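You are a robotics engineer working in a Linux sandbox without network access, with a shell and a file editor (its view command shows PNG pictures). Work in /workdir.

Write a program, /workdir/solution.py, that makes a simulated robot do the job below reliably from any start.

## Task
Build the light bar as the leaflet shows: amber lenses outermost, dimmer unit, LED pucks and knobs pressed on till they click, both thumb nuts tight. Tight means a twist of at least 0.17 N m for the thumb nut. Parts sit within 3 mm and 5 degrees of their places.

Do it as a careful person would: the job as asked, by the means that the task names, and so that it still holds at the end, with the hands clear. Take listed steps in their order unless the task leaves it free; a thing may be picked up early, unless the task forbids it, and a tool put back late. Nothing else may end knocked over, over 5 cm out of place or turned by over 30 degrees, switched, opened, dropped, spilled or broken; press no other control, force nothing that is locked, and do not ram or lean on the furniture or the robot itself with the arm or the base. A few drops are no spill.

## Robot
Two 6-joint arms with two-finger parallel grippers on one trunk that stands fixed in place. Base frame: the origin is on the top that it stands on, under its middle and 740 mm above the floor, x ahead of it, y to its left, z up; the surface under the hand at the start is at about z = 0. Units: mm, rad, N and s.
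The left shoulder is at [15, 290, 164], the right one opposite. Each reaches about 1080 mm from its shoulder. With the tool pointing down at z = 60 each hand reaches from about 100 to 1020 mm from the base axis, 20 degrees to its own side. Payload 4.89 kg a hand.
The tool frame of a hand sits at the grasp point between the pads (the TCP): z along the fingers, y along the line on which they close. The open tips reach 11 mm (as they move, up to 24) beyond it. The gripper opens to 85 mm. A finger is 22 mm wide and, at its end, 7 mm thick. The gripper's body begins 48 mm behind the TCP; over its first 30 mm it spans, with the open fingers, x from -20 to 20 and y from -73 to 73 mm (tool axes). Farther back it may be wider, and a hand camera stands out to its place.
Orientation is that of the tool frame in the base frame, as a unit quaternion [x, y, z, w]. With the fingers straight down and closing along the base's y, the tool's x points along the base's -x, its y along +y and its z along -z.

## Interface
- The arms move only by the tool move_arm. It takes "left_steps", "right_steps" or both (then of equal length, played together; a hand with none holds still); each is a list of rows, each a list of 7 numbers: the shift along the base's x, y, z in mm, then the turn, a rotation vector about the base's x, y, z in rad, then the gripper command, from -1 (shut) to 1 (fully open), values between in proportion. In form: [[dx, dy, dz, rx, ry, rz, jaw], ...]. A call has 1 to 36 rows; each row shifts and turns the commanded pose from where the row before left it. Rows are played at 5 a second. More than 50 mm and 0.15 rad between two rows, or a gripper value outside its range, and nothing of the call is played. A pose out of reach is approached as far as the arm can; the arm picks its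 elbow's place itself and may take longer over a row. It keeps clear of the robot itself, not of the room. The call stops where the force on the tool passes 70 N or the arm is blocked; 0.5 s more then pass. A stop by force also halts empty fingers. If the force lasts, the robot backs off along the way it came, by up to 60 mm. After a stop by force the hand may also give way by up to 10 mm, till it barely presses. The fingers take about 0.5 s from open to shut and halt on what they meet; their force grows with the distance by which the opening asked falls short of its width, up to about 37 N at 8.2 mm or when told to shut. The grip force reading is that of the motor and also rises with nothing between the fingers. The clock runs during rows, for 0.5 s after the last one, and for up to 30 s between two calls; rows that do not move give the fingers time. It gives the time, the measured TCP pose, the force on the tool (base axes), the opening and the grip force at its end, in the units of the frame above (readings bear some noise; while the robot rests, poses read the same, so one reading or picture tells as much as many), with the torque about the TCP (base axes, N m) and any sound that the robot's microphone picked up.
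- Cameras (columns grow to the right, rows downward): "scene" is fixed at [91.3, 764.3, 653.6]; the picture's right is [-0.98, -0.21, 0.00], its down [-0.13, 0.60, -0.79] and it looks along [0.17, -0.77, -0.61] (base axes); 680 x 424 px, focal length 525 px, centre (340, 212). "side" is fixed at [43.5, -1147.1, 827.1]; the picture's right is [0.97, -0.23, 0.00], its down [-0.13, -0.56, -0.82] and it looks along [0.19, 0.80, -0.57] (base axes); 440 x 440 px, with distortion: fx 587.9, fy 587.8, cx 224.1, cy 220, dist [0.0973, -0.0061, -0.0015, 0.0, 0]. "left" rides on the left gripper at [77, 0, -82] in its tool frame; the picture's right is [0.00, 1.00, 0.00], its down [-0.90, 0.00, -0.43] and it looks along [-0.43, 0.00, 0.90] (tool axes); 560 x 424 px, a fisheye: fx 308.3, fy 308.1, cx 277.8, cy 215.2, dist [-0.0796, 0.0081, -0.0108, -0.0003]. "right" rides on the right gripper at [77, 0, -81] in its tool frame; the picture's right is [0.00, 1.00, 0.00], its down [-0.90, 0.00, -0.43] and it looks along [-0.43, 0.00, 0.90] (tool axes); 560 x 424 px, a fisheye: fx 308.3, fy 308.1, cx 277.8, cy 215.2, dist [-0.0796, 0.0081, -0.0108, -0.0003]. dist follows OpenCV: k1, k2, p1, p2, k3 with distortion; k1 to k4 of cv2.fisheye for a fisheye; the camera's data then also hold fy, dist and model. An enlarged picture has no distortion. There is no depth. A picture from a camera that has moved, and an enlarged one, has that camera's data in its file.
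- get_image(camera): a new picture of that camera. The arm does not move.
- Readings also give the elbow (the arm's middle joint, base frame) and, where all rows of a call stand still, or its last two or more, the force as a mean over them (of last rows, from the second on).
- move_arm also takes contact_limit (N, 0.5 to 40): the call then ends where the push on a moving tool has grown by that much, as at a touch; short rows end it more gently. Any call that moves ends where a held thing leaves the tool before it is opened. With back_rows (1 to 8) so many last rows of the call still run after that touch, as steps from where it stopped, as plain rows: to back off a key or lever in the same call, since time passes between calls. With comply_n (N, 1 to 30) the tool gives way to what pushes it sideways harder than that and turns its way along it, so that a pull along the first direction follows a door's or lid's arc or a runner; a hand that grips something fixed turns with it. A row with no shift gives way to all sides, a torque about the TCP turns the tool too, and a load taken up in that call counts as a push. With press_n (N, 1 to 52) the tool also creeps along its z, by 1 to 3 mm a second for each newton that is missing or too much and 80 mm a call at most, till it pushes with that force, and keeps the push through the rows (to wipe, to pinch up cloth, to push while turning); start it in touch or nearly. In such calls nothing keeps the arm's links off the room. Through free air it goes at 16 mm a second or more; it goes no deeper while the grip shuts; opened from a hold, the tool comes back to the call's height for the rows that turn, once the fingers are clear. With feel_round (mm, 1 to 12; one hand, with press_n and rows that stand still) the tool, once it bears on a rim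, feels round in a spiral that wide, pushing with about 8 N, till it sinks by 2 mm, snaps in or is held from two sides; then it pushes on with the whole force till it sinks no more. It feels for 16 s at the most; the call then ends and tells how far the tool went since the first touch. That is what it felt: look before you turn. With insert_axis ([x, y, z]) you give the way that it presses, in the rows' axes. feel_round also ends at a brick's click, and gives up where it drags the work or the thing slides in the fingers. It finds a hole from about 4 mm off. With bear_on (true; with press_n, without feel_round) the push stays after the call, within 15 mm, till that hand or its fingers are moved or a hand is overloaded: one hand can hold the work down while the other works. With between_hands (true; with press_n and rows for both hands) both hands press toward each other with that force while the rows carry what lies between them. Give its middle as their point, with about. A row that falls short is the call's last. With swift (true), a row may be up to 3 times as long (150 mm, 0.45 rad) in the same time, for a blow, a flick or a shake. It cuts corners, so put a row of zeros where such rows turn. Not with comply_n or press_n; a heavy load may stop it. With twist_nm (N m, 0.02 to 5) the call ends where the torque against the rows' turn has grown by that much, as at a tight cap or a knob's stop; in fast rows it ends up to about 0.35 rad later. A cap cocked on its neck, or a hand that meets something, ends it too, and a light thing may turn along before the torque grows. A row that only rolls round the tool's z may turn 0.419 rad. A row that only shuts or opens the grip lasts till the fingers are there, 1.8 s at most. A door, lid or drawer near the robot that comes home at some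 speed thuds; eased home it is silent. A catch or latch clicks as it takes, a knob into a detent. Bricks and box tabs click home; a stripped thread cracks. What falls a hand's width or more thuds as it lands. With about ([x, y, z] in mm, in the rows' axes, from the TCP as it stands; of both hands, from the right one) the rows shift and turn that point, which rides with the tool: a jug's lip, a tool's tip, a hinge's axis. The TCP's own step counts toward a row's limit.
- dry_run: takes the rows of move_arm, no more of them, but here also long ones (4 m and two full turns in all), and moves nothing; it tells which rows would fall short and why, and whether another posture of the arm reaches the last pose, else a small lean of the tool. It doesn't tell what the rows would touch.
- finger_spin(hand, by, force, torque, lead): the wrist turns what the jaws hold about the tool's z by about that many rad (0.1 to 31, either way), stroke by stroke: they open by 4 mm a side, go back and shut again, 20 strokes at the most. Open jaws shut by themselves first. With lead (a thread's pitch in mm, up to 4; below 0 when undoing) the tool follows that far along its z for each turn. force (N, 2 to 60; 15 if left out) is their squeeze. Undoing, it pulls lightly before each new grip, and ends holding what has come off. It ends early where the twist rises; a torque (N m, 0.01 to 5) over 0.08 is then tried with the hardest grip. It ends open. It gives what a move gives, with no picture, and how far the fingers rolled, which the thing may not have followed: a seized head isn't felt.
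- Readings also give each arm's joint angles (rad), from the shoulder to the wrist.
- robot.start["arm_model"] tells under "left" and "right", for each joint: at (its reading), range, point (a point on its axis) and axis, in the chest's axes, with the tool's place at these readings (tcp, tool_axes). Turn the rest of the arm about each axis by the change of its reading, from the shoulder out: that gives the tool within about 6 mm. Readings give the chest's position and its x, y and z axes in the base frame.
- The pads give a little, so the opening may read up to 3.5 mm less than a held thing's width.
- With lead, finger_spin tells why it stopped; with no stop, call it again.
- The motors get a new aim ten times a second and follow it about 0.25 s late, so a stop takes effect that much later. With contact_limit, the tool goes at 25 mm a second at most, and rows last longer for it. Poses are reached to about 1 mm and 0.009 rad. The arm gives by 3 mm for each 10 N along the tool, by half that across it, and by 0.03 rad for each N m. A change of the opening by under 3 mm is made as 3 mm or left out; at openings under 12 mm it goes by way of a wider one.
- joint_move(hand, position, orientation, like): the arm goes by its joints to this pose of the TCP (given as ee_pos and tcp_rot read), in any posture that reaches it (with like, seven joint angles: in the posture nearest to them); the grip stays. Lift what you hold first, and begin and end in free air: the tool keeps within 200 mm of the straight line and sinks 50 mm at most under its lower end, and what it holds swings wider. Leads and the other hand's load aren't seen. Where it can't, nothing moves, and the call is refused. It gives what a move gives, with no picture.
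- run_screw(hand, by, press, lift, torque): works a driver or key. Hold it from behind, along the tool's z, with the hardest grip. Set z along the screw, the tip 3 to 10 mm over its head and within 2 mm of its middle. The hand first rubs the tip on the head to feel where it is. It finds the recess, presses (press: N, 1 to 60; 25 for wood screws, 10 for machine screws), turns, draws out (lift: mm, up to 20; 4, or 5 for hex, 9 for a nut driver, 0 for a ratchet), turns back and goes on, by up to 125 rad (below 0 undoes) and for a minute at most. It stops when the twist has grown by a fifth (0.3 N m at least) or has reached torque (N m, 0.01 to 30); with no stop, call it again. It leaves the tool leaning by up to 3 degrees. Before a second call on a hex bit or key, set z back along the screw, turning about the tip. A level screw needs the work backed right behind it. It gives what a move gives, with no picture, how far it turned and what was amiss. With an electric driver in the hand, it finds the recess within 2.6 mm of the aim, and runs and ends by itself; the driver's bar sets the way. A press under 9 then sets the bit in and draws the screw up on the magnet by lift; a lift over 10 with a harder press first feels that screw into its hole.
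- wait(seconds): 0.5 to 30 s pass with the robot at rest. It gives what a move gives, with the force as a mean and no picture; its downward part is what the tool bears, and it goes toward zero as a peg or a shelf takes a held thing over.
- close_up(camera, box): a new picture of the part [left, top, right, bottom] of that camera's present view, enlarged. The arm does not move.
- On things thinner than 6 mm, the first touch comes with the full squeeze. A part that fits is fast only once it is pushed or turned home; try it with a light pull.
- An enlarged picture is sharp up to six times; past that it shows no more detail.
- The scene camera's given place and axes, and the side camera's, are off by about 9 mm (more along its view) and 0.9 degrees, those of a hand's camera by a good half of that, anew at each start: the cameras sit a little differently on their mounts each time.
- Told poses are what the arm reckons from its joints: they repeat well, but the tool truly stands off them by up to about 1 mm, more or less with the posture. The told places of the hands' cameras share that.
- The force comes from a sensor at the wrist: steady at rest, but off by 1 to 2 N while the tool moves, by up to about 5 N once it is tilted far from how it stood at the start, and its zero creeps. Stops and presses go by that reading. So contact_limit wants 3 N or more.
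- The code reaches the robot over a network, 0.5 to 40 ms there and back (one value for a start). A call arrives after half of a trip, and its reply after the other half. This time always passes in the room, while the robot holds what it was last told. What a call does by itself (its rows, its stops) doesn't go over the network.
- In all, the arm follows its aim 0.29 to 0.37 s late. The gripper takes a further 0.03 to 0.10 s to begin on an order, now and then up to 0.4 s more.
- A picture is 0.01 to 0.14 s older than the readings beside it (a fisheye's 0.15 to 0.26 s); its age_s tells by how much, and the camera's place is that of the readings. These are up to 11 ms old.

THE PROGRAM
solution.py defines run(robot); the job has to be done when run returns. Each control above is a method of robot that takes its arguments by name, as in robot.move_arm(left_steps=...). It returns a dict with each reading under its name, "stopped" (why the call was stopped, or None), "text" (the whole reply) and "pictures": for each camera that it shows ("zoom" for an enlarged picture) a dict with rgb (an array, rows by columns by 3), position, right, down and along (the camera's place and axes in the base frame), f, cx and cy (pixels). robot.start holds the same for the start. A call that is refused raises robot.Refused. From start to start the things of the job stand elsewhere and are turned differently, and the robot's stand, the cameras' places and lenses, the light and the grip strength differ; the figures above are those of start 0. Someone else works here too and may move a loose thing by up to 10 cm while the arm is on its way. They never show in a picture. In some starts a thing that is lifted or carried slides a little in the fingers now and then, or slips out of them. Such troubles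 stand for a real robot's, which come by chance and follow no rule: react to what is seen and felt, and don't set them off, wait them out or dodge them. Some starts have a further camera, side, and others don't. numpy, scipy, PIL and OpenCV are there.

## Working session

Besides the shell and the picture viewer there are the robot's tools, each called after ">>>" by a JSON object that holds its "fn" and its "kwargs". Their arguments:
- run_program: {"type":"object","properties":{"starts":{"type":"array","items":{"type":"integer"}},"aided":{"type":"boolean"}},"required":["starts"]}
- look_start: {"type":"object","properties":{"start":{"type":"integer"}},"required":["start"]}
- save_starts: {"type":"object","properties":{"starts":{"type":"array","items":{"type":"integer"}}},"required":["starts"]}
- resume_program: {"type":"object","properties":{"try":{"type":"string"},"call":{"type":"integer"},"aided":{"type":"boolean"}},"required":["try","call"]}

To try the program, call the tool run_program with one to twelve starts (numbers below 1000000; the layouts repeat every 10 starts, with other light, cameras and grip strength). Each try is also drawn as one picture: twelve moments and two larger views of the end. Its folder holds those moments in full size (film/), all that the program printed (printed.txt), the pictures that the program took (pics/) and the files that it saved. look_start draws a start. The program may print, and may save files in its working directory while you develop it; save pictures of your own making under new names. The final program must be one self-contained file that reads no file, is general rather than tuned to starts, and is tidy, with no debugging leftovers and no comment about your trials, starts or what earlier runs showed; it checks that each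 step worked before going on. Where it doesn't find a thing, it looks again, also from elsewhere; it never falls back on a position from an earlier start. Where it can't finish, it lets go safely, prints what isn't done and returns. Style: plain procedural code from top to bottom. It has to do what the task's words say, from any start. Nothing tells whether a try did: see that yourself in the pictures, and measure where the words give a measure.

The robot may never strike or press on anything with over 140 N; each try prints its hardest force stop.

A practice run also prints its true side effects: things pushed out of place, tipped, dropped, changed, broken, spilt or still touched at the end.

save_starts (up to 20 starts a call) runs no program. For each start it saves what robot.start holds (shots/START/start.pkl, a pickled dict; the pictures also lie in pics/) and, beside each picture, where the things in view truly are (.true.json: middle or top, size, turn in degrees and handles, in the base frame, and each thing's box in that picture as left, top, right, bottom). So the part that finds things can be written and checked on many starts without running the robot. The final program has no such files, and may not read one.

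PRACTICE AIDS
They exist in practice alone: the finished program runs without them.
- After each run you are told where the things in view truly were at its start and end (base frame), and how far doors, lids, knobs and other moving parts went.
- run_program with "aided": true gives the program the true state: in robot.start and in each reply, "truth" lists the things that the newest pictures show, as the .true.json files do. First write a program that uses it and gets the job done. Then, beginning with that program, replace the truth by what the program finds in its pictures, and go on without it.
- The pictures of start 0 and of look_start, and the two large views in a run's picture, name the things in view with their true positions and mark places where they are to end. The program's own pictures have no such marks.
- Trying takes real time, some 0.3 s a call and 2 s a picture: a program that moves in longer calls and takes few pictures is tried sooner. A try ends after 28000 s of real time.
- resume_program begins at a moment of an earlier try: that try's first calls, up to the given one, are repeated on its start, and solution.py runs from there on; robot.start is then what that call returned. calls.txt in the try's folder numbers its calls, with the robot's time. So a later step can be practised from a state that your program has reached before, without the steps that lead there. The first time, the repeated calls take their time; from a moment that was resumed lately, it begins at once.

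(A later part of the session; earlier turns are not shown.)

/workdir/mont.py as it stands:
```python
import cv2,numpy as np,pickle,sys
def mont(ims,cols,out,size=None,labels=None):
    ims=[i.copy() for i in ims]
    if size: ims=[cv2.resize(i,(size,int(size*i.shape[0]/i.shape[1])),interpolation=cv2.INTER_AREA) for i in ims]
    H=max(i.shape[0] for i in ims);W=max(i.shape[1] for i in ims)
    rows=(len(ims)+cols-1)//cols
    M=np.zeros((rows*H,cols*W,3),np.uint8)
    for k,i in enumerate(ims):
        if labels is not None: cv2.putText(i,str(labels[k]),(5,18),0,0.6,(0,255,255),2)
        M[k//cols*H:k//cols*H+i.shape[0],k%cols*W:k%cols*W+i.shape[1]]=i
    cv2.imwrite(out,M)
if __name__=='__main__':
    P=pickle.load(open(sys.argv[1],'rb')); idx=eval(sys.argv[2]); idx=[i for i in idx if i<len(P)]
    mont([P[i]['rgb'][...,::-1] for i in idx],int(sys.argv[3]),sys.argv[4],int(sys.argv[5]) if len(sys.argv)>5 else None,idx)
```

```bash
mkdir -p /workdir/old && cd /workdir && mv e?.py m?.py old/ && cat > p1_shapes.py <<'EOF'
"""Builds the light bar.

Things are found and measured by fitting their edges in the hand cameras'
pictures. Each step is checked by touch, sound and sight before the next one.
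Lengths are in mm, angles in rad, poses are 4 x 4 matrices.
"""
from types import SimpleNamespace as Record

import cv2
import numpy as np
from numpy.linalg import inv, norm
from scipy.optimize import least_squares
from scipy.spatial.transform import Rotation

HANDS = ("left", "right")
DEGREE = np.pi / 180
CARRY_HEIGHT = 95.0
OPEN = 85.0


# ---------------------------------------------------------------- frames

def frame(place=(0, 0, 0), turn=(0, 0, 0)):
    pose = np.eye(4)
    pose[:3, :3] = cv2.Rodrigues(np.array(turn, float))[0]
    pose[:3, 3] = place
    return pose


def apply(pose, points):
    return np.asarray(points) @ pose[:3, :3].T + pose[:3, 3]


def raised(pose, by):
    return frame((0, 0, by)) @ pose


def turn_of(pose):
    return Rotation.from_matrix(pose[:3, :3]).as_rotvec()


def yaw_of(pose):
    return np.arctan2(-pose[0, 1], pose[1, 1])


def tilt_of(pose):
    return np.arccos(np.clip(pose[2, 2], -1, 1))


def wrapped(angle, period=2 * np.pi):
    return (angle + period / 2) % period - period / 2


def upright(place, yaw=0.0):
    return frame(place, (0, 0, yaw))


def pointing_down(place, yaw, lean=0.0):
    """A tool pose that leans about the line on which the fingers close."""
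    return upright(place, yaw) @ frame(turn=(0, np.pi + lean, 0))


# ---------------------------------------------------------------- shapes
# An edge row holds a point, the outward direction, the side from which the edge
# shows, and whether it gets lighter or darker outward (0 for either).

NEAR, FAR = 1, -1
LIGHTER, DARKER = 1, -1


def circle(radius, z, x=0.0, side=0, shade=0):
    count = int(16 + 2 * radius)
    angles = (np.arange(count) + 0.5) * 2 * np.pi / count
    return [(x + radius * c, radius * s, z, c, s, 0, side, shade)
            for c, s in zip(np.cos(angles), np.sin(angles))]


def rectangle(a, b, z, side=0, shade=0):
    rows = []
    for sign in (1, -1):
        rows += [(x, sign * b, z, 0, sign, 0, side, shade)
                 for x in np.linspace(2 - a, a - 2, int(12 + a / 3))]
        rows += [(sign * a, y, z, sign, 0, 0, side, shade)
                 for y in np.linspace(2 - b, b - 2, int(12 + b / 3))]
    return rows


def block(a, b, bottom, top, x=0.0, y=0.0):
    """A solid box of half sizes a and b; with b = 0, a cylinder of radius a."""
    return frame((x, y, (bottom + top) / 2)), (a, b, (top - bottom) / 2)


def shape(edges, solids, face, width=0.0, tips=0.0, is_round=True, tints=()):
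    """face: height of the top face; width, tips: where the fingers take it."""
    edges = np.array(edges, float)
    return Record(edges=edges, solids=solids, face=face, width=width, tips=tips,
                  is_round=is_round, tints=tints, radius=norm(edges[:, :2], axis=1).max(),
                  height=max(pose[2, 3] + size[2] for pose, size in solids))


PLATE = 24.0
RINGS = (104.0, 56.0, -56.0, -104.0)
STUDS = (141.0, -141.0)
SHAFTS = (15.0, -15.0)


def sink_edges():
    rows = rectangle(155.6, 29.75, PLATE, 0, DARKER)
    rows += rectangle(28.5, 21.5, PLATE, NEAR, LIGHTER) + rectangle(28.5, 21.5, PLATE + 5, FAR, LIGHTER)
    rows += rectangle(25.5, 18.5, PLATE, FAR, DARKER) + rectangle(25.5, 18.5, PLATE + 4, NEAR, DARKER)
    for x in RINGS:
        rows += circle(15.9, PLATE, x, NEAR, LIGHTER) + circle(15.9, PLATE + 3, x, FAR, LIGHTER)
    return rows


def cover_edges():
    rows = rectangle(154, 28, 46)
    for places, radius in ((RINGS, 15.5), (SHAFTS, 4.5), (STUDS, 3.75)):
        for x in places:
            rows += circle(radius, 46, x)
    return rows


def lens(tint):
    return shape(circle(19, 12.4, shade=DARKER) + circle(19, 5, side=NEAR),
                 [block(19, 0, 5, 13), block(15, 0, 0, 18)], 12.4, 38, 5.8,
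                 tints=[(5, 17, tint), (15, 14, tint)])


SHAPES = {
    "heat sink": shape(sink_edges(),
                       [block(156, 30, 0, PLATE)] + [block(3, 0, PLATE, 79, x) for x in STUDS],
                       PLATE, is_round=False),
    "dimmer unit": shape(rectangle(25, 18, 38) + rectangle(25, 18, 0, NEAR),
                         [block(25, 18, 0, 38)] + [block(3, 0, 38, 56, x) for x in SHAFTS],
                         38, 36, 14, is_round=False, tints=[(8, 38, "grey")]),
    "LED puck": shape(circle(13, 10, shade=DARKER) + circle(13, 0, side=NEAR) + circle(6, 12.1),
                      [block(13, 0, 0, 10), block(7, 0, 10, 12)], 10, 26, 2,
                      tints=[(3, 12, "yellow"), (10.5, 10, "grey")]),
    "reflector cup": shape(circle(20, 34.5, shade=DARKER) + circle(20, 0, side=NEAR)
                           + circle(17, 33.5, side=NEAR),
                           [block(20, 0, 0, 34.5)], 34.5, 40, 10, tints=[(18.8, 34.5, "grey")]),
    "amber lens": lens("amber"),
    "opal lens": lens("grey"),
    "spacer sleeve": shape(circle(7, 43, shade=DARKER) + circle(7, 0, side=NEAR)
                           + circle(3.5, 43, shade=LIGHTER),
                           [block(7, 0, 0, 43)], 43, 14, 24, tints=[(5.2, 43, "grey")]),
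    "cover": shape(cover_edges(), [block(154, 28, 0, 46)], 46, 56, 18, is_round=False),
    "thumb nut": shape(circle(12, 10) + circle(3.3, 10, shade=LIGHTER),
                       [block(12, 0, 0, 10)], 10, 24, 2, tints=[(7.5, 10, "yellow")]),
    "knob": shape(circle(9, 13.5, side=FAR) + circle(9, 0, side=NEAR) + circle(8, 14.5, side=NEAR),
                  [block(9, 0, 0, 14.5)], 14, 18, 3, tints=[(4, 14.5, "red")]),
}
POST = [block(55, 0, 0, 100), block(105, 40, 0, 135)]


def solids_of(things):
    return [(thing.pose @ pose, size) for thing in things for pose, size in SHAPES[thing.kind].solids]


def tip_reach(width):
    """How far the fingertips reach beyond the TCP at an opening."""
    return 24 - 13 * ((width - 14) / 71) ** 2


def gripper_solids(tool, width):
    tip = tip_reach(width)
    parts = [block(20, 73, -80, -48), block(38, 38, -130, -78),
             block(17, 22, -120, -84, x=81), block(14, 30, -122, -82, x=-42)]
    for sign in (1, -1):
        parts += [block(11, 3.5, tip - 38, tip, y=sign * (width / 2 + 3.5)),
                  block(11, 6.5, tip - 38, tip - 7, y=sign * (width / 2 + 6.5)),
                  block(18, 15, -50, tip - 38, y=sign * (width / 2 + 15))]
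    return [(tool @ pose, size) for pose, size in parts]


def points_on(solids):
    """Points spread through box solids, their corners among them."""
    points = []
    for pose, size in solids:
        axes = [np.linspace(-half, half, 2 + int(half / 3.5)) for half in size]
        points.append(apply(pose, np.stack(np.meshgrid(*axes), -1).reshape(-1, 3)))
    return np.vstack(points)


def gap(points, solids):
    """The distance from each point to the nearest solid, below zero inside one."""
    nearest = np.full(len(points), 1000.0)
    for pose, (a, b, half_height) in solids:
        x, y, z = np.abs(pose[:3, :3].T @ (points - pose[:3, 3]).T)
        sideways = np.maximum(x - a, y - b) if b else np.sqrt(x * x + y * y) - a
        nearest = np.minimum(nearest, np.maximum(sideways, z - half_height))
    return nearest


EOF
cat > p2_vision.py <<'EOF'
# ---------------------------------------------------------------- measuring in a picture
# A spread tells how far a pose may be off: along, then about, three axes.

STANDING = np.array([10, 10, 0.7, 0.004, 0.004, 0.1])
UNSURE = np.array([10, 10, 10, 0.02, 0.02, 0.1])


def project(view, points, camera=None):
    camera = view.camera if camera is None else camera
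    local = (points - camera[:3, 3]) @ camera[:3, :3]
    return local[:, :2] / np.maximum(local[:, 2:], 1) * view.f + view.centre


def in_picture(view, points):
    pixels = project(view, points)
    return ((pixels > 5) & (pixels < np.array(view.image.shape[1::-1]) - 6)).all(axis=1)


def pixels_per_mm(view, point):
    return view.f / norm(point - view.camera[:3, 3])


def sample(view, pixels):
    pixels = pixels.astype(np.float32)
    return cv2.remap(view.image, pixels[..., 0], pixels[..., 1], cv2.INTER_CUBIC,
                     borderMode=cv2.BORDER_REPLICATE)


def in_sight(view, points, solids):
    seen = in_picture(view, points)
    if seen.any():
        rays = view.camera[:3, 3] - points[seen]
        lengths = norm(rays, axis=1, keepdims=True)
        steps = np.minimum(np.arange(2.5, lengths.max(), 3)[:, None, None] / lengths, 1)
        gaps = gap((points[seen] + steps * rays).reshape(-1, 3), solids)
        seen[seen] = gaps.reshape(len(steps), -1).min(axis=0) > 0.8
    return seen


def visible_edges(view, group, others):
    """The edges of a group of things that the view shows: point, outward, tangent, shade."""
    rows = []
    for thing in group:
        edges = SHAPES[thing.kind].edges
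        points = apply(thing.pose, edges[:, :3])
        outward = edges[:, 3:6] @ thing.pose[:3, :3].T
        facing = ((view.camera[:3, 3] - points) * outward).sum(axis=1) * edges[:, 6] >= 0
        blockers = view.gripper + solids_of([t for t in group + others if t is not thing])
        facing[facing] = in_sight(view, points[facing], blockers)
        rows.append(np.c_[points, outward, np.cross(thing.pose[:3, 2], outward), edges[:, 7]][facing])
    return np.vstack(rows)


def match_edges(view, edges, shift, reach):
    """Looks across each edge, by up to reach pixels, for the step in colour that makes it."""
    pixels, outer, ahead = (project(view, apply(shift, edges[:, :3] + 0.01 * offset))
                            for offset in (0, edges[:, 3:6], edges[:, 6:9]))
    along = (ahead - pixels) / norm(ahead - pixels, axis=1, keepdims=True)
    across = along[:, ::-1] * (1, -1)
    across *= np.where((across * (outer - pixels)).sum(axis=1, keepdims=True) < 0, -1, 1)
    offsets = np.arange(-reach - 1, reach + 1.01, 0.5)
    line = pixels[:, None] + across[:, None] * offsets[:, None]
    profile = np.mean([sample(view, line + k * along[:, None]) for k in (-2, -1, 0, 1, 2)], axis=0)
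    step = profile[:, 2:] - profile[:, :-2]
    strength = np.where(edges[:, 9:] * step.sum(axis=2) >= 0, norm(step, axis=2), 0)
    before, here, after = strength[:, :-2], strength[:, 1:-1], strength[:, 2:]
    offsets = offsets[2:-2]
    peaks = (here > before) & (here >= after) & (here > view.noise)
    score = peaks * np.sqrt(here) * np.exp(-(offsets / reach) ** 2)
    rows = np.flatnonzero(peaks.any(axis=1))
    best = score[rows].argmax(axis=1)
    a, b, c = before[rows, best], here[rows, best], after[rows, best]
    offset = offsets[best] + 0.25 * (a - c) / (a - 2 * b + c)
    return Record(points=edges[rows, :3], across=across[rows],
                  pixels=pixels[rows] + across[rows] * offset[:, None])


def misfit(view, match, shift, camera=None):
    pixels = project(view, apply(shift, match.points), camera)
    return ((pixels - match.pixels) * match.across).sum(axis=1)


def softened(errors):
    """Errors scaled so that stray ones count for little."""
    return np.sign(errors) * np.sqrt(np.log1p(errors ** 2))


def nudge(axes, amounts):
    """The shift of the whole space that moves a frame by amounts along and about its own axes."""
    return axes @ frame(amounts[:3], amounts[3:]) @ inv(axes)


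def fit(view, group, others, axes, spread, slack):
    """Shifts a group of things as one, from up to slack mm off, onto its edges in the view."""
    edges = visible_edges(view, group, others)
    if len(edges) < 16:
        return None
    scale = pixels_per_mm(view, edges[:, :3].mean(axis=0))
    finest = max(2.0, 0.4 * scale)
    amounts = np.zeros(6)
    for reach in np.geomspace(max(slack * scale, finest), finest, 4):
        match = match_edges(view, edges, nudge(axes, amounts * spread), reach)
        amounts = least_squares(
            lambda x: np.r_[softened(misfit(view, match, nudge(axes, x * spread)) * 5 / reach), x],
            amounts, method="lm", max_nfev=80).x
    shift = nudge(axes, amounts * spread)
    support = (np.abs(misfit(view, match, shift)) < 0.45 * finest).sum() / len(edges)
    return Record(shift=shift, support=support, count=len(edges), match=match, view=view)


def candidates(view, kind, pose, reach, swing, count):
    """Likely poses within reach and swing of a pose, by the run of the edges of the top face."""
    model = SHAPES[kind]
    plane = pose @ frame((0, 0, model.face))
    cell = max(0.4, (reach + model.radius) / 300, 0.9 / pixels_per_mm(view, plane[:3, 3]))
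    span, rim = int(reach / cell), int(model.radius / cell) + 2
    ticks = np.arange(-span - rim, span + rim + 1) * cell
    points = apply(plane, np.stack(np.meshgrid(ticks, ticks, [0]), -1).reshape(-1, 3))
    flat = sample(view, project(view, points).reshape(len(ticks), len(ticks), 2))
    gx, gy = (cv2.Sobel(cv2.GaussianBlur(flat, (0, 0), 0.8), -1, 1 - k, k) / 8 for k in (0, 1))
    field = np.dstack([(gx * gx - gy * gy).sum(axis=2), (2 * gx * gy).sum(axis=2)])
    field /= (gx * gx + gy * gy).sum(axis=2, keepdims=True) + view.noise ** 2
    field *= in_picture(view, points).reshape(len(ticks), len(ticks), 1)
    edges = model.edges[np.abs(model.edges[:, 2] - model.face) < 4.5]
    turns = int(0 if model.is_round else swing * model.radius / (2.5 * cell))
    best = np.zeros((2 * span + 1, 2 * span + 1), np.float32)
    best_yaw = np.zeros_like(best)
    for yaw in np.arange(-turns, turns + 1) * swing / max(turns, 1):
        template = np.zeros((2 * rim + 1, 2 * rim + 1, 2), np.float32)
        columns, rows = np.rint(apply(upright((0, 0, 0), yaw), edges[:, :3])[:, :2] / cell + rim).astype(int).T
        doubled = 2 * (np.arctan2(edges[:, 4], edges[:, 3]) + yaw)
        np.add.at(template, (rows, columns), np.c_[np.cos(doubled), np.sin(doubled)] / len(edges))
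        score = cv2.matchTemplate(field, template, cv2.TM_CCORR)
        best_yaw[score > best] = yaw
        best = np.maximum(best, score)
    poses = []
    while len(poses) < count and best.max() > 0.15:
        row, column = np.unravel_index(best.argmax(), best.shape)
        poses.append(pose @ upright(((column - span) * cell, (row - span) * cell, 0), best_yaw[row, column]))
        cv2.circle(best, (int(column), int(row)), int(6 / cell), 0, -1)
    return poses, cell


def tint_name(colour):
    red, green, blue = np.maximum(colour, 1)
    if red > 2.2 * green and red > 2 * blue:
        return "red"
    if blue < 0.55 * green and red > 0.95 * green:
        return "amber" if red > 1.38 * green else "yellow"
    return "grey" if min(red, green, blue) > 0.62 * max(red, green, blue) else "other"


def has_colours(view, thing):
    for radius, z, tint in SHAPES[thing.kind].tints:
        points = apply(thing.pose, np.array(circle(radius, z))[:, :3])
        points = points[in_sight(view, points, view.gripper)]
        if len(points) and tint_name(np.median(sample(view, project(view, points)[None])[0], axis=0)) != tint:
            return False
    return True


def shifted(things, shift):
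    return [Record(kind=thing.kind, pose=shift @ thing.pose) for thing in things]


def locate(view, group, others, reach, swing, spread=STANDING, count=3):
    """Where the view shows a group of things, sought by the first of them; the best fit first."""
    lead = group[0]
    poses, cell = candidates(view, lead.kind, lead.pose, reach, swing, count)
    found = []
    for pose in poses:
        jump = pose @ inv(lead.pose)
        moved = shifted(group, jump)
        if not has_colours(view, moved[0]):
            continue
        result = fit(view, moved, others, pose, spread, 3 * cell + 0.4 * spread[2])
        if result and result.support > 0.6:
            result.local = apply(inv(pose), result.match.points)
            result.shift = result.shift @ jump
            result.pose = result.shift @ lead.pose
            found.append(result)
    return sorted(found, key=lambda result: -result.support * result.count)


EOF
cat > t1.py <<'EOF'
import pickle,time
exec(open('p1_shapes.py').read()+open('p2_vision.py').read())
from mont import mont
np.set_printoptions(precision=2,suppress=True,linewidth=200)
cal=pickle.load(open('cal0.pkl','rb'))
def mkview(p,calib=True):
    told=np.eye(4); told[:3,:3]=Rotation.from_matrix(np.c_[p['right'],p['down'],p['along']]).as_matrix(); told[:3,3]=p['position']
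    c=cal[p['hand']]; m=frame(c[:3],-c[3:6]/1000) if calib else np.eye(4)
    s=p['state'];h=p['hand']; tool=frame(s[h+'_ee_pos'],Rotation.from_quat(s[h+'_tcp_rot']).as_rotvec())
    im=cv2.GaussianBlur(p['rgb'].astype(np.float32),(0,0),0.8)
    noise=3*np.median(norm(np.diff(im,axis=1),axis=2))
    return Record(image=im,told=told,camera=told@m,f=p['f'],centre=np.array([p['cx'],p['cy']])-.5,noise=noise,gripper=gripper_solids(tool,s[h+'_gripper_width']))
P=pickle.load(open('runs/010_start0/save.pkl','rb'))
for i in (0,7,8):
    v=mkview(P[i]); print('noise',v.noise)
    y=P[i]['position'][1]
    for k in SHAPES:
        t=time.time()
        th=Record(kind=k,pose=upright((300,y,0 if k in('cover','heat sink') else 4.4)))
        r=locate(v,[th],[],250,np.pi/2,count=8 if SHAPES[k].is_round else 2)
        print(i,k,round(time.time()-t,2),[(a.pose[:3,3].round(1).tolist(),round(yaw_of(a.pose)/DEGREE),round(a.support,2),a.count) for a in r])
EOF
python3 t1.py | sed 's/np.float64//g'
```

```text
noise 3.3409967
0 heat sink 2.66 [([226.2, -32.4, 0.1], 83, (1.0), 459), ([226.6, -28.5, 0.2], 83, (0.64), 469)]
0 dimmer unit 1.32 []
0 LED puck 0.26 [([293.4, 206.5, 4.4], 0, (0.97), 89), ([216.6, 266.3, 4.5], 0, (0.93), 90), ([290.1, 274.2, 4.5], 0, (0.85), 89), ([225.5, 202.9, 4.6], 0, (0.85), 89)]
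0 reflector cup 0.47 [([287.7, 353.5, 5.0], 0, (0.99), 106), ([362.7, 289.7, 5.2], 0, (0.98), 106), ([359.0, 361.2, 5.0], 0, (0.97), 106), ([371.5, 217.5, 5.2], 0, (0.98), 103)]
0 amber lens 0.12 []
0 opal lens 0.54 []
0 spacer sleeve 0.4 []
0 cover 2.97 [([355.4, -39.1, 0.2], -77, (1.0), 397)]
0 thumb nut 0.08 []
0 knob 0.08 []
noise 3.2241282
7 heat sink 2.68 []
7 dimmer unit 0.91 [([212.5, 344.2, 5.4], -82, (1.0), 114), ([220.0, 345.3, 5.4], -83, (0.7), 114)]
7 LED puck 0.14 [([225.3, 202.7, 4.4], 0, (0.92), 90), ([293.4, 206.2, 4.6], 0, (0.87), 90), ([290.0, 274.2, 4.5], 0, (0.83), 89)]
7 reflector cup 0.27 [([371.5, 217.9, 5.3], 0, (0.97), 106), ([362.8, 290.1, 5.0], 0, (0.97), 103), ([359.3, 361.9, 5.1], 0, (0.86), 98), ([287.4, 354.1, 4.4], 0, (0.86), 96)]
7 amber lens 0.08 []
7 opal lens 0.26 []
7 spacer sleeve 0.24 []
7 cover 2.58 []
7 thumb nut 0.07 []
7 knob 0.07 []
noise 3.0004492
8 heat sink 2.6 []
8 dimmer unit 0.81 []
8 LED puck 0.09 []
8 reflector cup 0.1 []
8 amber lens 0.1 []
8 opal lens 0.1 []
8 spacer sleeve 0.09 []
8 cover 3.15 []
8 thumb nut 0.08 []
8 knob 0.08 []
```

```bash
cd /workdir && sed -n '1,/^P=pickle/p' t1.py > tlib.py && cat > t2.py <<'EOF'
exec(open('tlib.py').read())
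for i in (7,8):
    v=mkview(P[i]); y=P[i]['position'][1]; print(P[i]['position'],P[i]['hand'],P[i]['f'],P[i]['rgb'].shape)
    for k in SHAPES:
        if not SHAPES[k].is_round: continue
        poses,cell=candidates(v,k,upright((300,y,4.4)),250,0,8)
        for p in poses:
            cols=[np.median(sample(v,project(v,apply(p,np.array(circle(r,z))[:,:3]))[None])[0],axis=0).round() for r,z,t in SHAPES[k].tints]
            print(i,k,p[:3,3].round(),cols,[tint_name(c) for c in cols])
EOF
python3 t2.py
```

```text
[308.1 399.7 443.5] left 379.1 (560, 560, 3)
7 LED puck [290. 274.   4.] [array([198., 173.,  55.], dtype=float32), array([189., 192., 181.], dtype=float32)] ['yellow', 'grey']
7 LED puck [293. 206.   4.] [array([203., 177.,  56.], dtype=float32), array([195., 200., 189.], dtype=float32)] ['yellow', 'grey']
7 LED puck [225. 202.   4.] [array([197., 177.,  92.], dtype=float32), array([177., 180., 169.], dtype=float32)] ['yellow', 'grey']
7 LED puck [216. 266.   4.] [array([175., 157.,  87.], dtype=float32), array([157., 158., 145.], dtype=float32)] ['other', 'grey']
7 LED puck [293. 356.   4.] [array([28., 40., 60.], dtype=float32), array([53., 56., 58.], dtype=float32)] ['other', 'grey']
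7 LED puck [382. 202.   4.] [array([129., 131., 121.], dtype=float32), array([111., 116., 115.], dtype=float32)] ['grey', 'grey']
7 LED puck [226. 207.   4.] [array([198., 181., 114.], dtype=float32), array([174., 175., 152.], dtype=float32)] ['other', 'grey']
7 LED puck [366. 293.   4.] [array([21., 36., 59.], dtype=float32), array([64., 67., 69.], dtype=float32)] ['other', 'grey']
7 reflector cup [288. 354.   4.] [array([134., 142., 146.], dtype=float32)] ['grey']
7 reflector cup [359. 362.   4.] [array([134., 142., 150.], dtype=float32)] ['grey']
7 reflector cup [371. 218.   4.] [array([144., 153., 161.], dtype=float32)] ['grey']
7 reflector cup [363. 290.   4.] [array([139., 148., 156.], dtype=float32)] ['grey']
7 reflector cup [364. 361.   4.] [array([40., 61., 96.], dtype=float32)] ['other']
7 reflector cup [368. 291.   4.] [array([ 50.,  66., 108.], dtype=float32)] ['other']
7 reflector cup [353. 363.   4.] [array([ 75.,  88., 121.], dtype=float32)] ['other']
7 reflector cup [363. 367.   4.] [array([50., 55., 84.], dtype=float32)] ['other']
7 amber lens [285. 350.   4.] [array([29., 31., 42.], dtype=float32), array([58., 60., 59.], dtype=float32)] ['grey', 'grey']
7 amber lens [374. 208.   4.] [array([123., 123., 116.], dtype=float32), array([69., 70., 68.], dtype=float32)] ['grey', 'grey']
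7 amber lens [362. 358.   4.] [array([35., 42., 55.], dtype=float32), array([66., 68., 66.], dtype=float32)] ['grey', 'grey']
7 amber lens [364. 283.   4.] [array([76., 78., 72.], dtype=float32), array([82., 86., 87.], dtype=float32)] ['grey', 'grey']
7 amber lens [370. 282.   4.] [array([103., 103.,  95.], dtype=float32), array([87., 89., 86.], dtype=float32)] ['grey', 'grey']
7 amber lens [363. 364.   4.] [array([27., 36., 54.], dtype=float32), array([110., 114., 109.], dtype=float32)] ['other', 'grey']
7 amber lens [357. 363.   4.] [array([ 8., 17., 33.], dtype=float32), array([83., 87., 83.], dtype=float32)] ['other', 'grey']
7 amber lens [363. 289.   4.] [array([20., 30., 39.], dtype=float32), array([118., 123., 118.], dtype=float32)] ['other', 'grey']
7 opal lens [285. 350.   4.] [array([29., 31., 42.], dtype=float32), array([58., 60., 59.], dtype=float32)] ['grey', 'grey']
7 opal lens [374. 208.   4.] [array([123., 123., 116.], dtype=float32), array([69., 70., 68.], dtype=float32)] ['grey', 'grey']
7 opal lens [362. 358.   4.] [array([35., 42., 55.], dtype=float32), array([66., 68., 66.], dtype=float32)] ['grey', 'grey']
7 opal lens [364. 283.   4.] [array([76., 78., 72.], dtype=float32), array([82., 86., 87.], dtype=float32)] ['grey', 'grey']
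7 opal lens [370. 282.   4.] [array([103., 103.,  95.], dtype=float32), array([87., 89., 86.], dtype=float32)] ['grey', 'grey']
7 opal lens [363. 364.   4.] [array([27., 36., 54.], dtype=float32), array([110., 114., 109.], dtype=float32)] ['other', 'grey']
7 opal lens [357. 363.   4.] [array([ 8., 17., 33.], dtype=float32), array([83., 87., 83.], dtype=float32)] ['other', 'grey']
7 opal lens [363. 289.   4.] [array([20., 30., 39.], dtype=float32), array([118., 123., 118.], dtype=float32)] ['other', 'grey']
7 spacer sleeve [292. 283.   4.] [array([198., 185., 119.], dtype=float32)] ['other']
7 spacer sleeve [294. 220.   4.] [array([202., 190., 123.], dtype=float32)] ['other']
7 spacer sleeve [232. 217.   4.] [array([197., 185., 133.], dtype=float32)] ['grey']
7 spacer sleeve [224. 276.   4.] [array([173., 163., 120.], dtype=float32)] ['grey']
7 spacer sleeve [377. 218.   4.] [array([122., 123., 113.], dtype=float32)] ['grey']
7 spacer sleeve [533. 248.   4.] [array([125., 127., 116.], dtype=float32)] ['grey']
7 spacer sleeve [540. 264.   4.] [array([135., 117.,  86.], dtype=float32)] ['grey']
7 spacer sleeve [369. 286.   4.] [array([106., 107.,  99.], dtype=float32)] ['grey']
7 thumb nut [290. 274.   4.] [array([201., 199., 173.], dtype=float32)] ['grey']
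7 thumb nut [293. 206.   4.] [array([207., 204., 178.], dtype=float32)] ['grey']
7 thumb nut [226. 202.   4.] [array([194., 191., 169.], dtype=float32)] ['grey']
7 thumb nut [217. 266.   4.] [array([167., 167., 147.], dtype=float32)] ['grey']
7 thumb nut [291. 356.   4.] [array([26., 38., 53.], dtype=float32)] ['other']
7 thumb nut [355. 362.   4.] [array([23., 37., 56.], dtype=float32)] ['other']
7 thumb nut [361. 366.   4.] [array([26., 38., 52.], dtype=float32)] ['other']
7 thumb nut [360. 292.   4.] [array([21., 40., 67.], dtype=float32)] ['other']
7 knob [294. 205.   4.] [array([202., 178.,  78.], dtype=float32)] ['yellow']
7 knob [288. 273.   4.] [array([199., 177.,  90.], dtype=float32)] ['yellow']
7 knob [224. 202.   4.] [array([196., 178., 106.], dtype=float32)] ['other']
7 knob [214. 266.   4.] [array([174., 158., 104.], dtype=float32)] ['other']
7 knob [359. 363.   4.] [array([15., 25., 43.], dtype=float32)] ['other']
7 knob [220. 265.   4.] [array([173., 164., 120.], dtype=float32)] ['grey']
7 knob [289. 356.   4.] [array([22., 32., 51.], dtype=float32)] ['other']
7 knob [364. 292.   4.] [array([18., 30., 53.], dtype=float32)] ['other']
[ 308.5 -400.4  444.1] right 379.1 (560, 560, 3)
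8 LED puck [ 358. -408.    4.] [array([173.,  51.,  44.], dtype=float32), array([ 57.,  59., 112.], dtype=float32)] ['red', 'other']
8 LED puck [ 352. -458.    4.] [array([174.,  54.,  48.], dtype=float32), array([ 62.,  57., 104.], dtype=float32)] ['red', 'other']
8 LED puck [ 371. -298.    4.] [array([79., 66., 36.], dtype=float32), array([114.,  98.,  64.], dtype=float32)] ['yellow', 'other']
8 LED puck [ 364. -353.    4.] [array([78., 63., 33.], dtype=float32), array([113.,  98.,  63.], dtype=float32)] ['yellow', 'other']
8 LED puck [ 265. -442.    4.] [array([171., 165., 139.], dtype=float32), array([ 53.,  86., 148.], dtype=float32)] ['grey', 'other']
8 LED puck [ 217. -289.    4.] [array([199., 123.,  25.], dtype=float32), array([210., 141., 106.], dtype=float32)] ['amber', 'other']
8 LED puck [ 365. -359.    4.] [array([119.,  96.,  43.], dtype=float32), array([91., 86., 74.], dtype=float32)] ['yellow', 'grey']
8 LED puck [ 200. -434.    4.] [array([141., 136., 112.], dtype=float32), array([ 61.,  81., 128.], dtype=float32)] ['grey', 'other']
8 reflector cup [ 300. -299.    4.] [array([100.,  87., 103.], dtype=float32)] ['grey']
8 reflector cup [ 220. -360.    4.] [array([ 64.,  83., 116.], dtype=float32)] ['other']
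8 reflector cup [ 289. -370.    4.] [array([ 76., 100., 142.], dtype=float32)] ['other']
8 reflector cup [ 231. -292.    4.] [array([85., 73., 87.], dtype=float32)] ['grey']
8 reflector cup [ 295. -372.    4.] [array([ 41.,  81., 147.], dtype=float32)] ['other']
8 reflector cup [ 304. -304.    4.] [array([ 54.,  76., 123.], dtype=float32)] ['other']
8 reflector cup [ 306. -298.    4.] [array([ 58.,  87., 112.], dtype=float32)] ['other']
8 reflector cup [ 290. -376.    4.] [array([ 50.,  91., 157.], dtype=float32)] ['other']
8 amber lens [ 289. -368.    4.] [array([212., 217., 213.], dtype=float32), array([210., 216., 212.], dtype=float32)] ['grey', 'grey']
8 amber lens [ 215. -358.    4.] [array([192., 196., 192.], dtype=float32), array([187., 192., 187.], dtype=float32)] ['grey', 'grey']
8 amber lens [ 299. -294.    4.] [array([218., 138.,  37.], dtype=float32), array([216., 135.,  37.], dtype=float32)] ['amber', 'amber']
8 amber lens [ 226. -286.    4.] [array([209., 138.,  66.], dtype=float32), array([206., 130.,  34.], dtype=float32)] ['amber', 'amber']
8 amber lens [ 304. -295.    4.] [array([213., 134.,  36.], dtype=float32), array([212., 134.,  56.], dtype=float32)] ['amber', 'amber']
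8 amber lens [ 294. -369.    4.] [array([208., 213., 208.], dtype=float32), array([208., 215., 211.], dtype=float32)] ['grey', 'grey']
8 amber lens [ 232. -287.    4.] [array([204., 128.,  31.], dtype=float32), array([200., 124.,  54.], dtype=float32)] ['amber', 'amber']
8 amber lens [ 227. -291.    4.] [array([211., 143.,  69.], dtype=float32), array([197., 123.,  57.], dtype=float32)] ['amber', 'amber']
8 opal lens [ 289. -368.    4.] [array([212., 217., 213.], dtype=float32), array([210., 216., 212.], dtype=float32)] ['grey', 'grey']
8 opal lens [ 215. -358.    4.] [array([192., 196., 192.], dtype=float32), array([187., 192., 187.], dtype=float32)] ['grey', 'grey']
8 opal lens [ 299. -294.    4.] [array([218., 138.,  37.], dtype=float32), array([216., 135.,  37.], dtype=float32)] ['amber', 'amber']
8 opal lens [ 226. -286.    4.] [array([209., 138.,  66.], dtype=float32), array([206., 130.,  34.], dtype=float32)] ['amber', 'amber']
8 opal lens [ 304. -295.    4.] [array([213., 134.,  36.], dtype=float32), array([212., 134.,  56.], dtype=float32)] ['amber', 'amber']
8 opal lens [ 294. -369.    4.] [array([208., 213., 208.], dtype=float32), array([208., 215., 211.], dtype=float32)] ['grey', 'grey']
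8 opal lens [ 232. -287.    4.] [array([204., 128.,  31.], dtype=float32), array([200., 124.,  54.], dtype=float32)] ['amber', 'amber']
8 opal lens [ 227. -291.    4.] [array([211., 143.,  69.], dtype=float32), array([197., 123.,  57.], dtype=float32)] ['amber', 'amber']
8 spacer sleeve [ 265. -440.    4.] [array([205., 199., 173.], dtype=float32)] ['grey']
8 spacer sleeve [ 205. -432.    4.] [array([197., 192., 167.], dtype=float32)] ['grey']
8 spacer sleeve [ 356. -408.    4.] [array([170.,  52.,  48.], dtype=float32)] ['red']
8 spacer sleeve [ 347. -453.    4.] [array([171.,  54.,  50.], dtype=float32)] ['red']
8 spacer sleeve [ 222. -296.    4.] [array([200., 129.,  50.], dtype=float32)] ['amber']
8 spacer sleeve [ 368. -305.    4.] [array([120.,  98.,  45.], dtype=float32)] ['yellow']
8 spacer sleeve [ 358. -357.    4.] [array([121.,  99.,  47.], dtype=float32)] ['yellow']
8 spacer sleeve [ 119. -465.    4.] [array([45., 45., 44.], dtype=float32)] ['grey']
8 thumb nut [ 371. -298.    4.] [array([122.,  99.,  44.], dtype=float32)] ['yellow']
8 thumb nut [ 364. -353.    4.] [array([120.,  98.,  44.], dtype=float32)] ['yellow']
8 thumb nut [ 360. -410.    4.] [array([139.,  52.,  68.], dtype=float32)] ['red']
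8 thumb nut [ 353. -456.    4.] [array([143.,  53.,  64.], dtype=float32)] ['red']
8 thumb nut [ 262. -443.    4.] [array([141., 151., 165.], dtype=float32)] ['grey']
8 thumb nut [ 359. -405.    4.] [array([133.,  52.,  74.], dtype=float32)] ['other']
8 thumb nut [ 354. -461.    4.] [array([122.,  54.,  72.], dtype=float32)] ['other']
8 thumb nut [ 355. -409.    4.] [array([136.,  55.,  73.], dtype=float32)] ['other']
8 knob [ 358. -408.    4.] [array([173.,  51.,  45.], dtype=float32)] ['red']
8 knob [ 352. -457.    4.] [array([173.,  53.,  48.], dtype=float32)] ['red']
8 knob [ 199. -436.    4.] [array([160., 154., 127.], dtype=float32)] ['grey']
8 knob [ 262. -444.    4.] [array([168., 162., 135.], dtype=float32)] ['grey']
8 knob [ 370. -299.    4.] [array([106.,  88.,  47.], dtype=float32)] ['yellow']
8 knob [ 363. -355.    4.] [array([107.,  89.,  45.], dtype=float32)] ['yellow']
8 knob [ 266. -440.    4.] [array([122., 123., 122.], dtype=float32)] ['grey']
8 knob [ 215. -291.    4.] [array([199., 123.,  25.], dtype=float32)] ['amber']
```

```bash
cd /workdir && python3 - <<'EOF'
s=open('p2_vision.py').read()
s=s.replace("steps = np.minimum(np.arange(2.5, lengths.max(), 3)[:, None, None] / lengths, 1)","steps = np.minimum(np.arange(2.5, lengths.max(), 3)[:, None, None], lengths - 30) / lengths")
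s=s.replace("""    cell = max(0.4, (reach + model.radius) / 300, 0.9 / pixels_per_mm(view, plane[:3, 3]))
""","""    scale = pixels_per_mm(view, plane[:3, 3])
    cell = max(0.4, reach / 220, model.radius / 80, 0.9 / scale)
""")
s=s.replace("""    flat = sample(view, project(view, points).reshape(len(ticks), len(ticks), 2))
""","""    smooth = cv2.GaussianBlur(view.image, (0, 0), 0.3 * cell * scale)
    flat = sample(smooth, project(view, points).reshape(len(ticks), len(ticks), 2))
""")
s=s.replace("def sample(view, pixels):","def sample(image, pixels):").replace("cv2.remap(view.image,","cv2.remap(image,").replace("sample(view, line","sample(view.image, line")
a=s.index("def tint_name"); b=s.index("def shifted")
s=s[:a]+'''def has_colours(view, thing):
    for radius, z, (low, high) in SHAPES[thing.kind].tints:
        points = apply(thing.pose, np.array(circle(radius, z))[:, :3])
        points = points[in_sight(view, points, view.gripper)]
        if len(points):
            colour = np.median(sample(view.image, project(view, points)[None])[0], axis=0) + 1
            shares = colour[1:] / colour[0]
            if (shares < low).any() or (shares > high).any():
                return False
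    return True


'''+s[b:]
s=s.replace("3 * cell + 0.4 * spread[2]","2 * cell + 0.4 * spread[2]")
open('p2_vision.py','w').write(s)
s=open('p1_shapes.py').read()
s=s.replace('''LIGHTER, DARKER = 1, -1
''','''LIGHTER, DARKER = 1, -1
# A tint is the least and the most green and blue, as shares of red.
RED = ((0.0, 0.0), (0.55, 0.65))
AMBER = ((0.4, 0.0), (0.88, 0.62))
YELLOW = ((0.6, 0.0), (1.12, 0.74))
GREY = ((0.8, 0.65), (1.4, 1.6))
''')
for k in ('red','amber','yellow','grey'): s=s.replace(f'"{k}")',k.upper()+')')
open('p1_shapes.py','w').write(s)
EOF
python3 t1.py | sed 's/np.float64//g' | grep -v '\[\]$'
```

```text
noise 3.3409967
0 heat sink 1.11 [([226.2, -32.4, 0.1], 83, (1.0), 460), ([226.2, -32.5, 0.1], 83, (1.0), 452)]
0 dimmer unit 0.6 [([212.6, 343.9, 4.5], -83, (0.98), 114)]
0 LED puck 0.16 [([293.4, 206.5, 4.4], 0, (0.96), 89), ([216.6, 266.3, 4.5], 0, (0.92), 90), ([290.1, 274.2, 4.4], 0, (0.88), 89), ([225.5, 202.9, 4.6], 0, (0.85), 89)]
0 reflector cup 0.3 [([287.6, 353.4, 5.0], 0, (0.99), 106), ([362.7, 289.6, 5.2], 0, (0.98), 106), ([359.0, 361.1, 5.1], 0, (0.97), 107), ([371.5, 217.5, 5.2], 0, (0.98), 102)]
0 cover 0.9 [([355.4, -39.1, 0.2], -77, (1.0), 397)]
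noise 3.2241282
7 dimmer unit 0.69 [([212.5, 344.2, 5.4], -82, (1.0), 114), ([220.0, 345.4, 5.5], -83, (0.7), 114)]
7 LED puck 0.14 [([225.3, 202.7, 4.4], 0, (0.92), 90), ([216.4, 266.4, 4.5], 0, (0.9), 90), ([293.4, 206.3, 4.6], 0, (0.86), 90), ([290.0, 274.2, 4.5], 0, (0.83), 89)]
7 reflector cup 0.28 [([371.5, 217.9, 5.3], 0, (0.97), 106), ([362.8, 290.1, 5.0], 0, (0.97), 103), ([359.3, 361.9, 5.1], 0, (0.86), 98), ([287.4, 354.1, 4.4], 0, (0.86), 96)]
noise 3.0004492
8 amber lens 0.31 [([299.3, -293.4, 4.3], -1, (0.9), 78), ([226.7, -286.2, 4.4], -1, (0.79), 78)]
8 opal lens 0.16 [([288.6, -368.8, 4.5], 0, (1.0), 71), ([215.4, -357.3, 4.4], 0, (0.87), 77)]
8 spacer sleeve 0.15 [([205.7, -432.7, 4.3], 3, (1.0), 68), ([265.1, -440.4, 4.3], 3, (1.0), 67)]
8 thumb nut 0.08 [([363.5, -354.0, 4.5], 0, (1.0), 62), ([370.7, -298.2, 4.5], 0, (1.0), 62)]
8 knob 0.17 [([358.3, -408.1, 4.3], 7, (0.71), 48), ([351.9, -457.9, 4.4], -4, (0.69), 49)]
```

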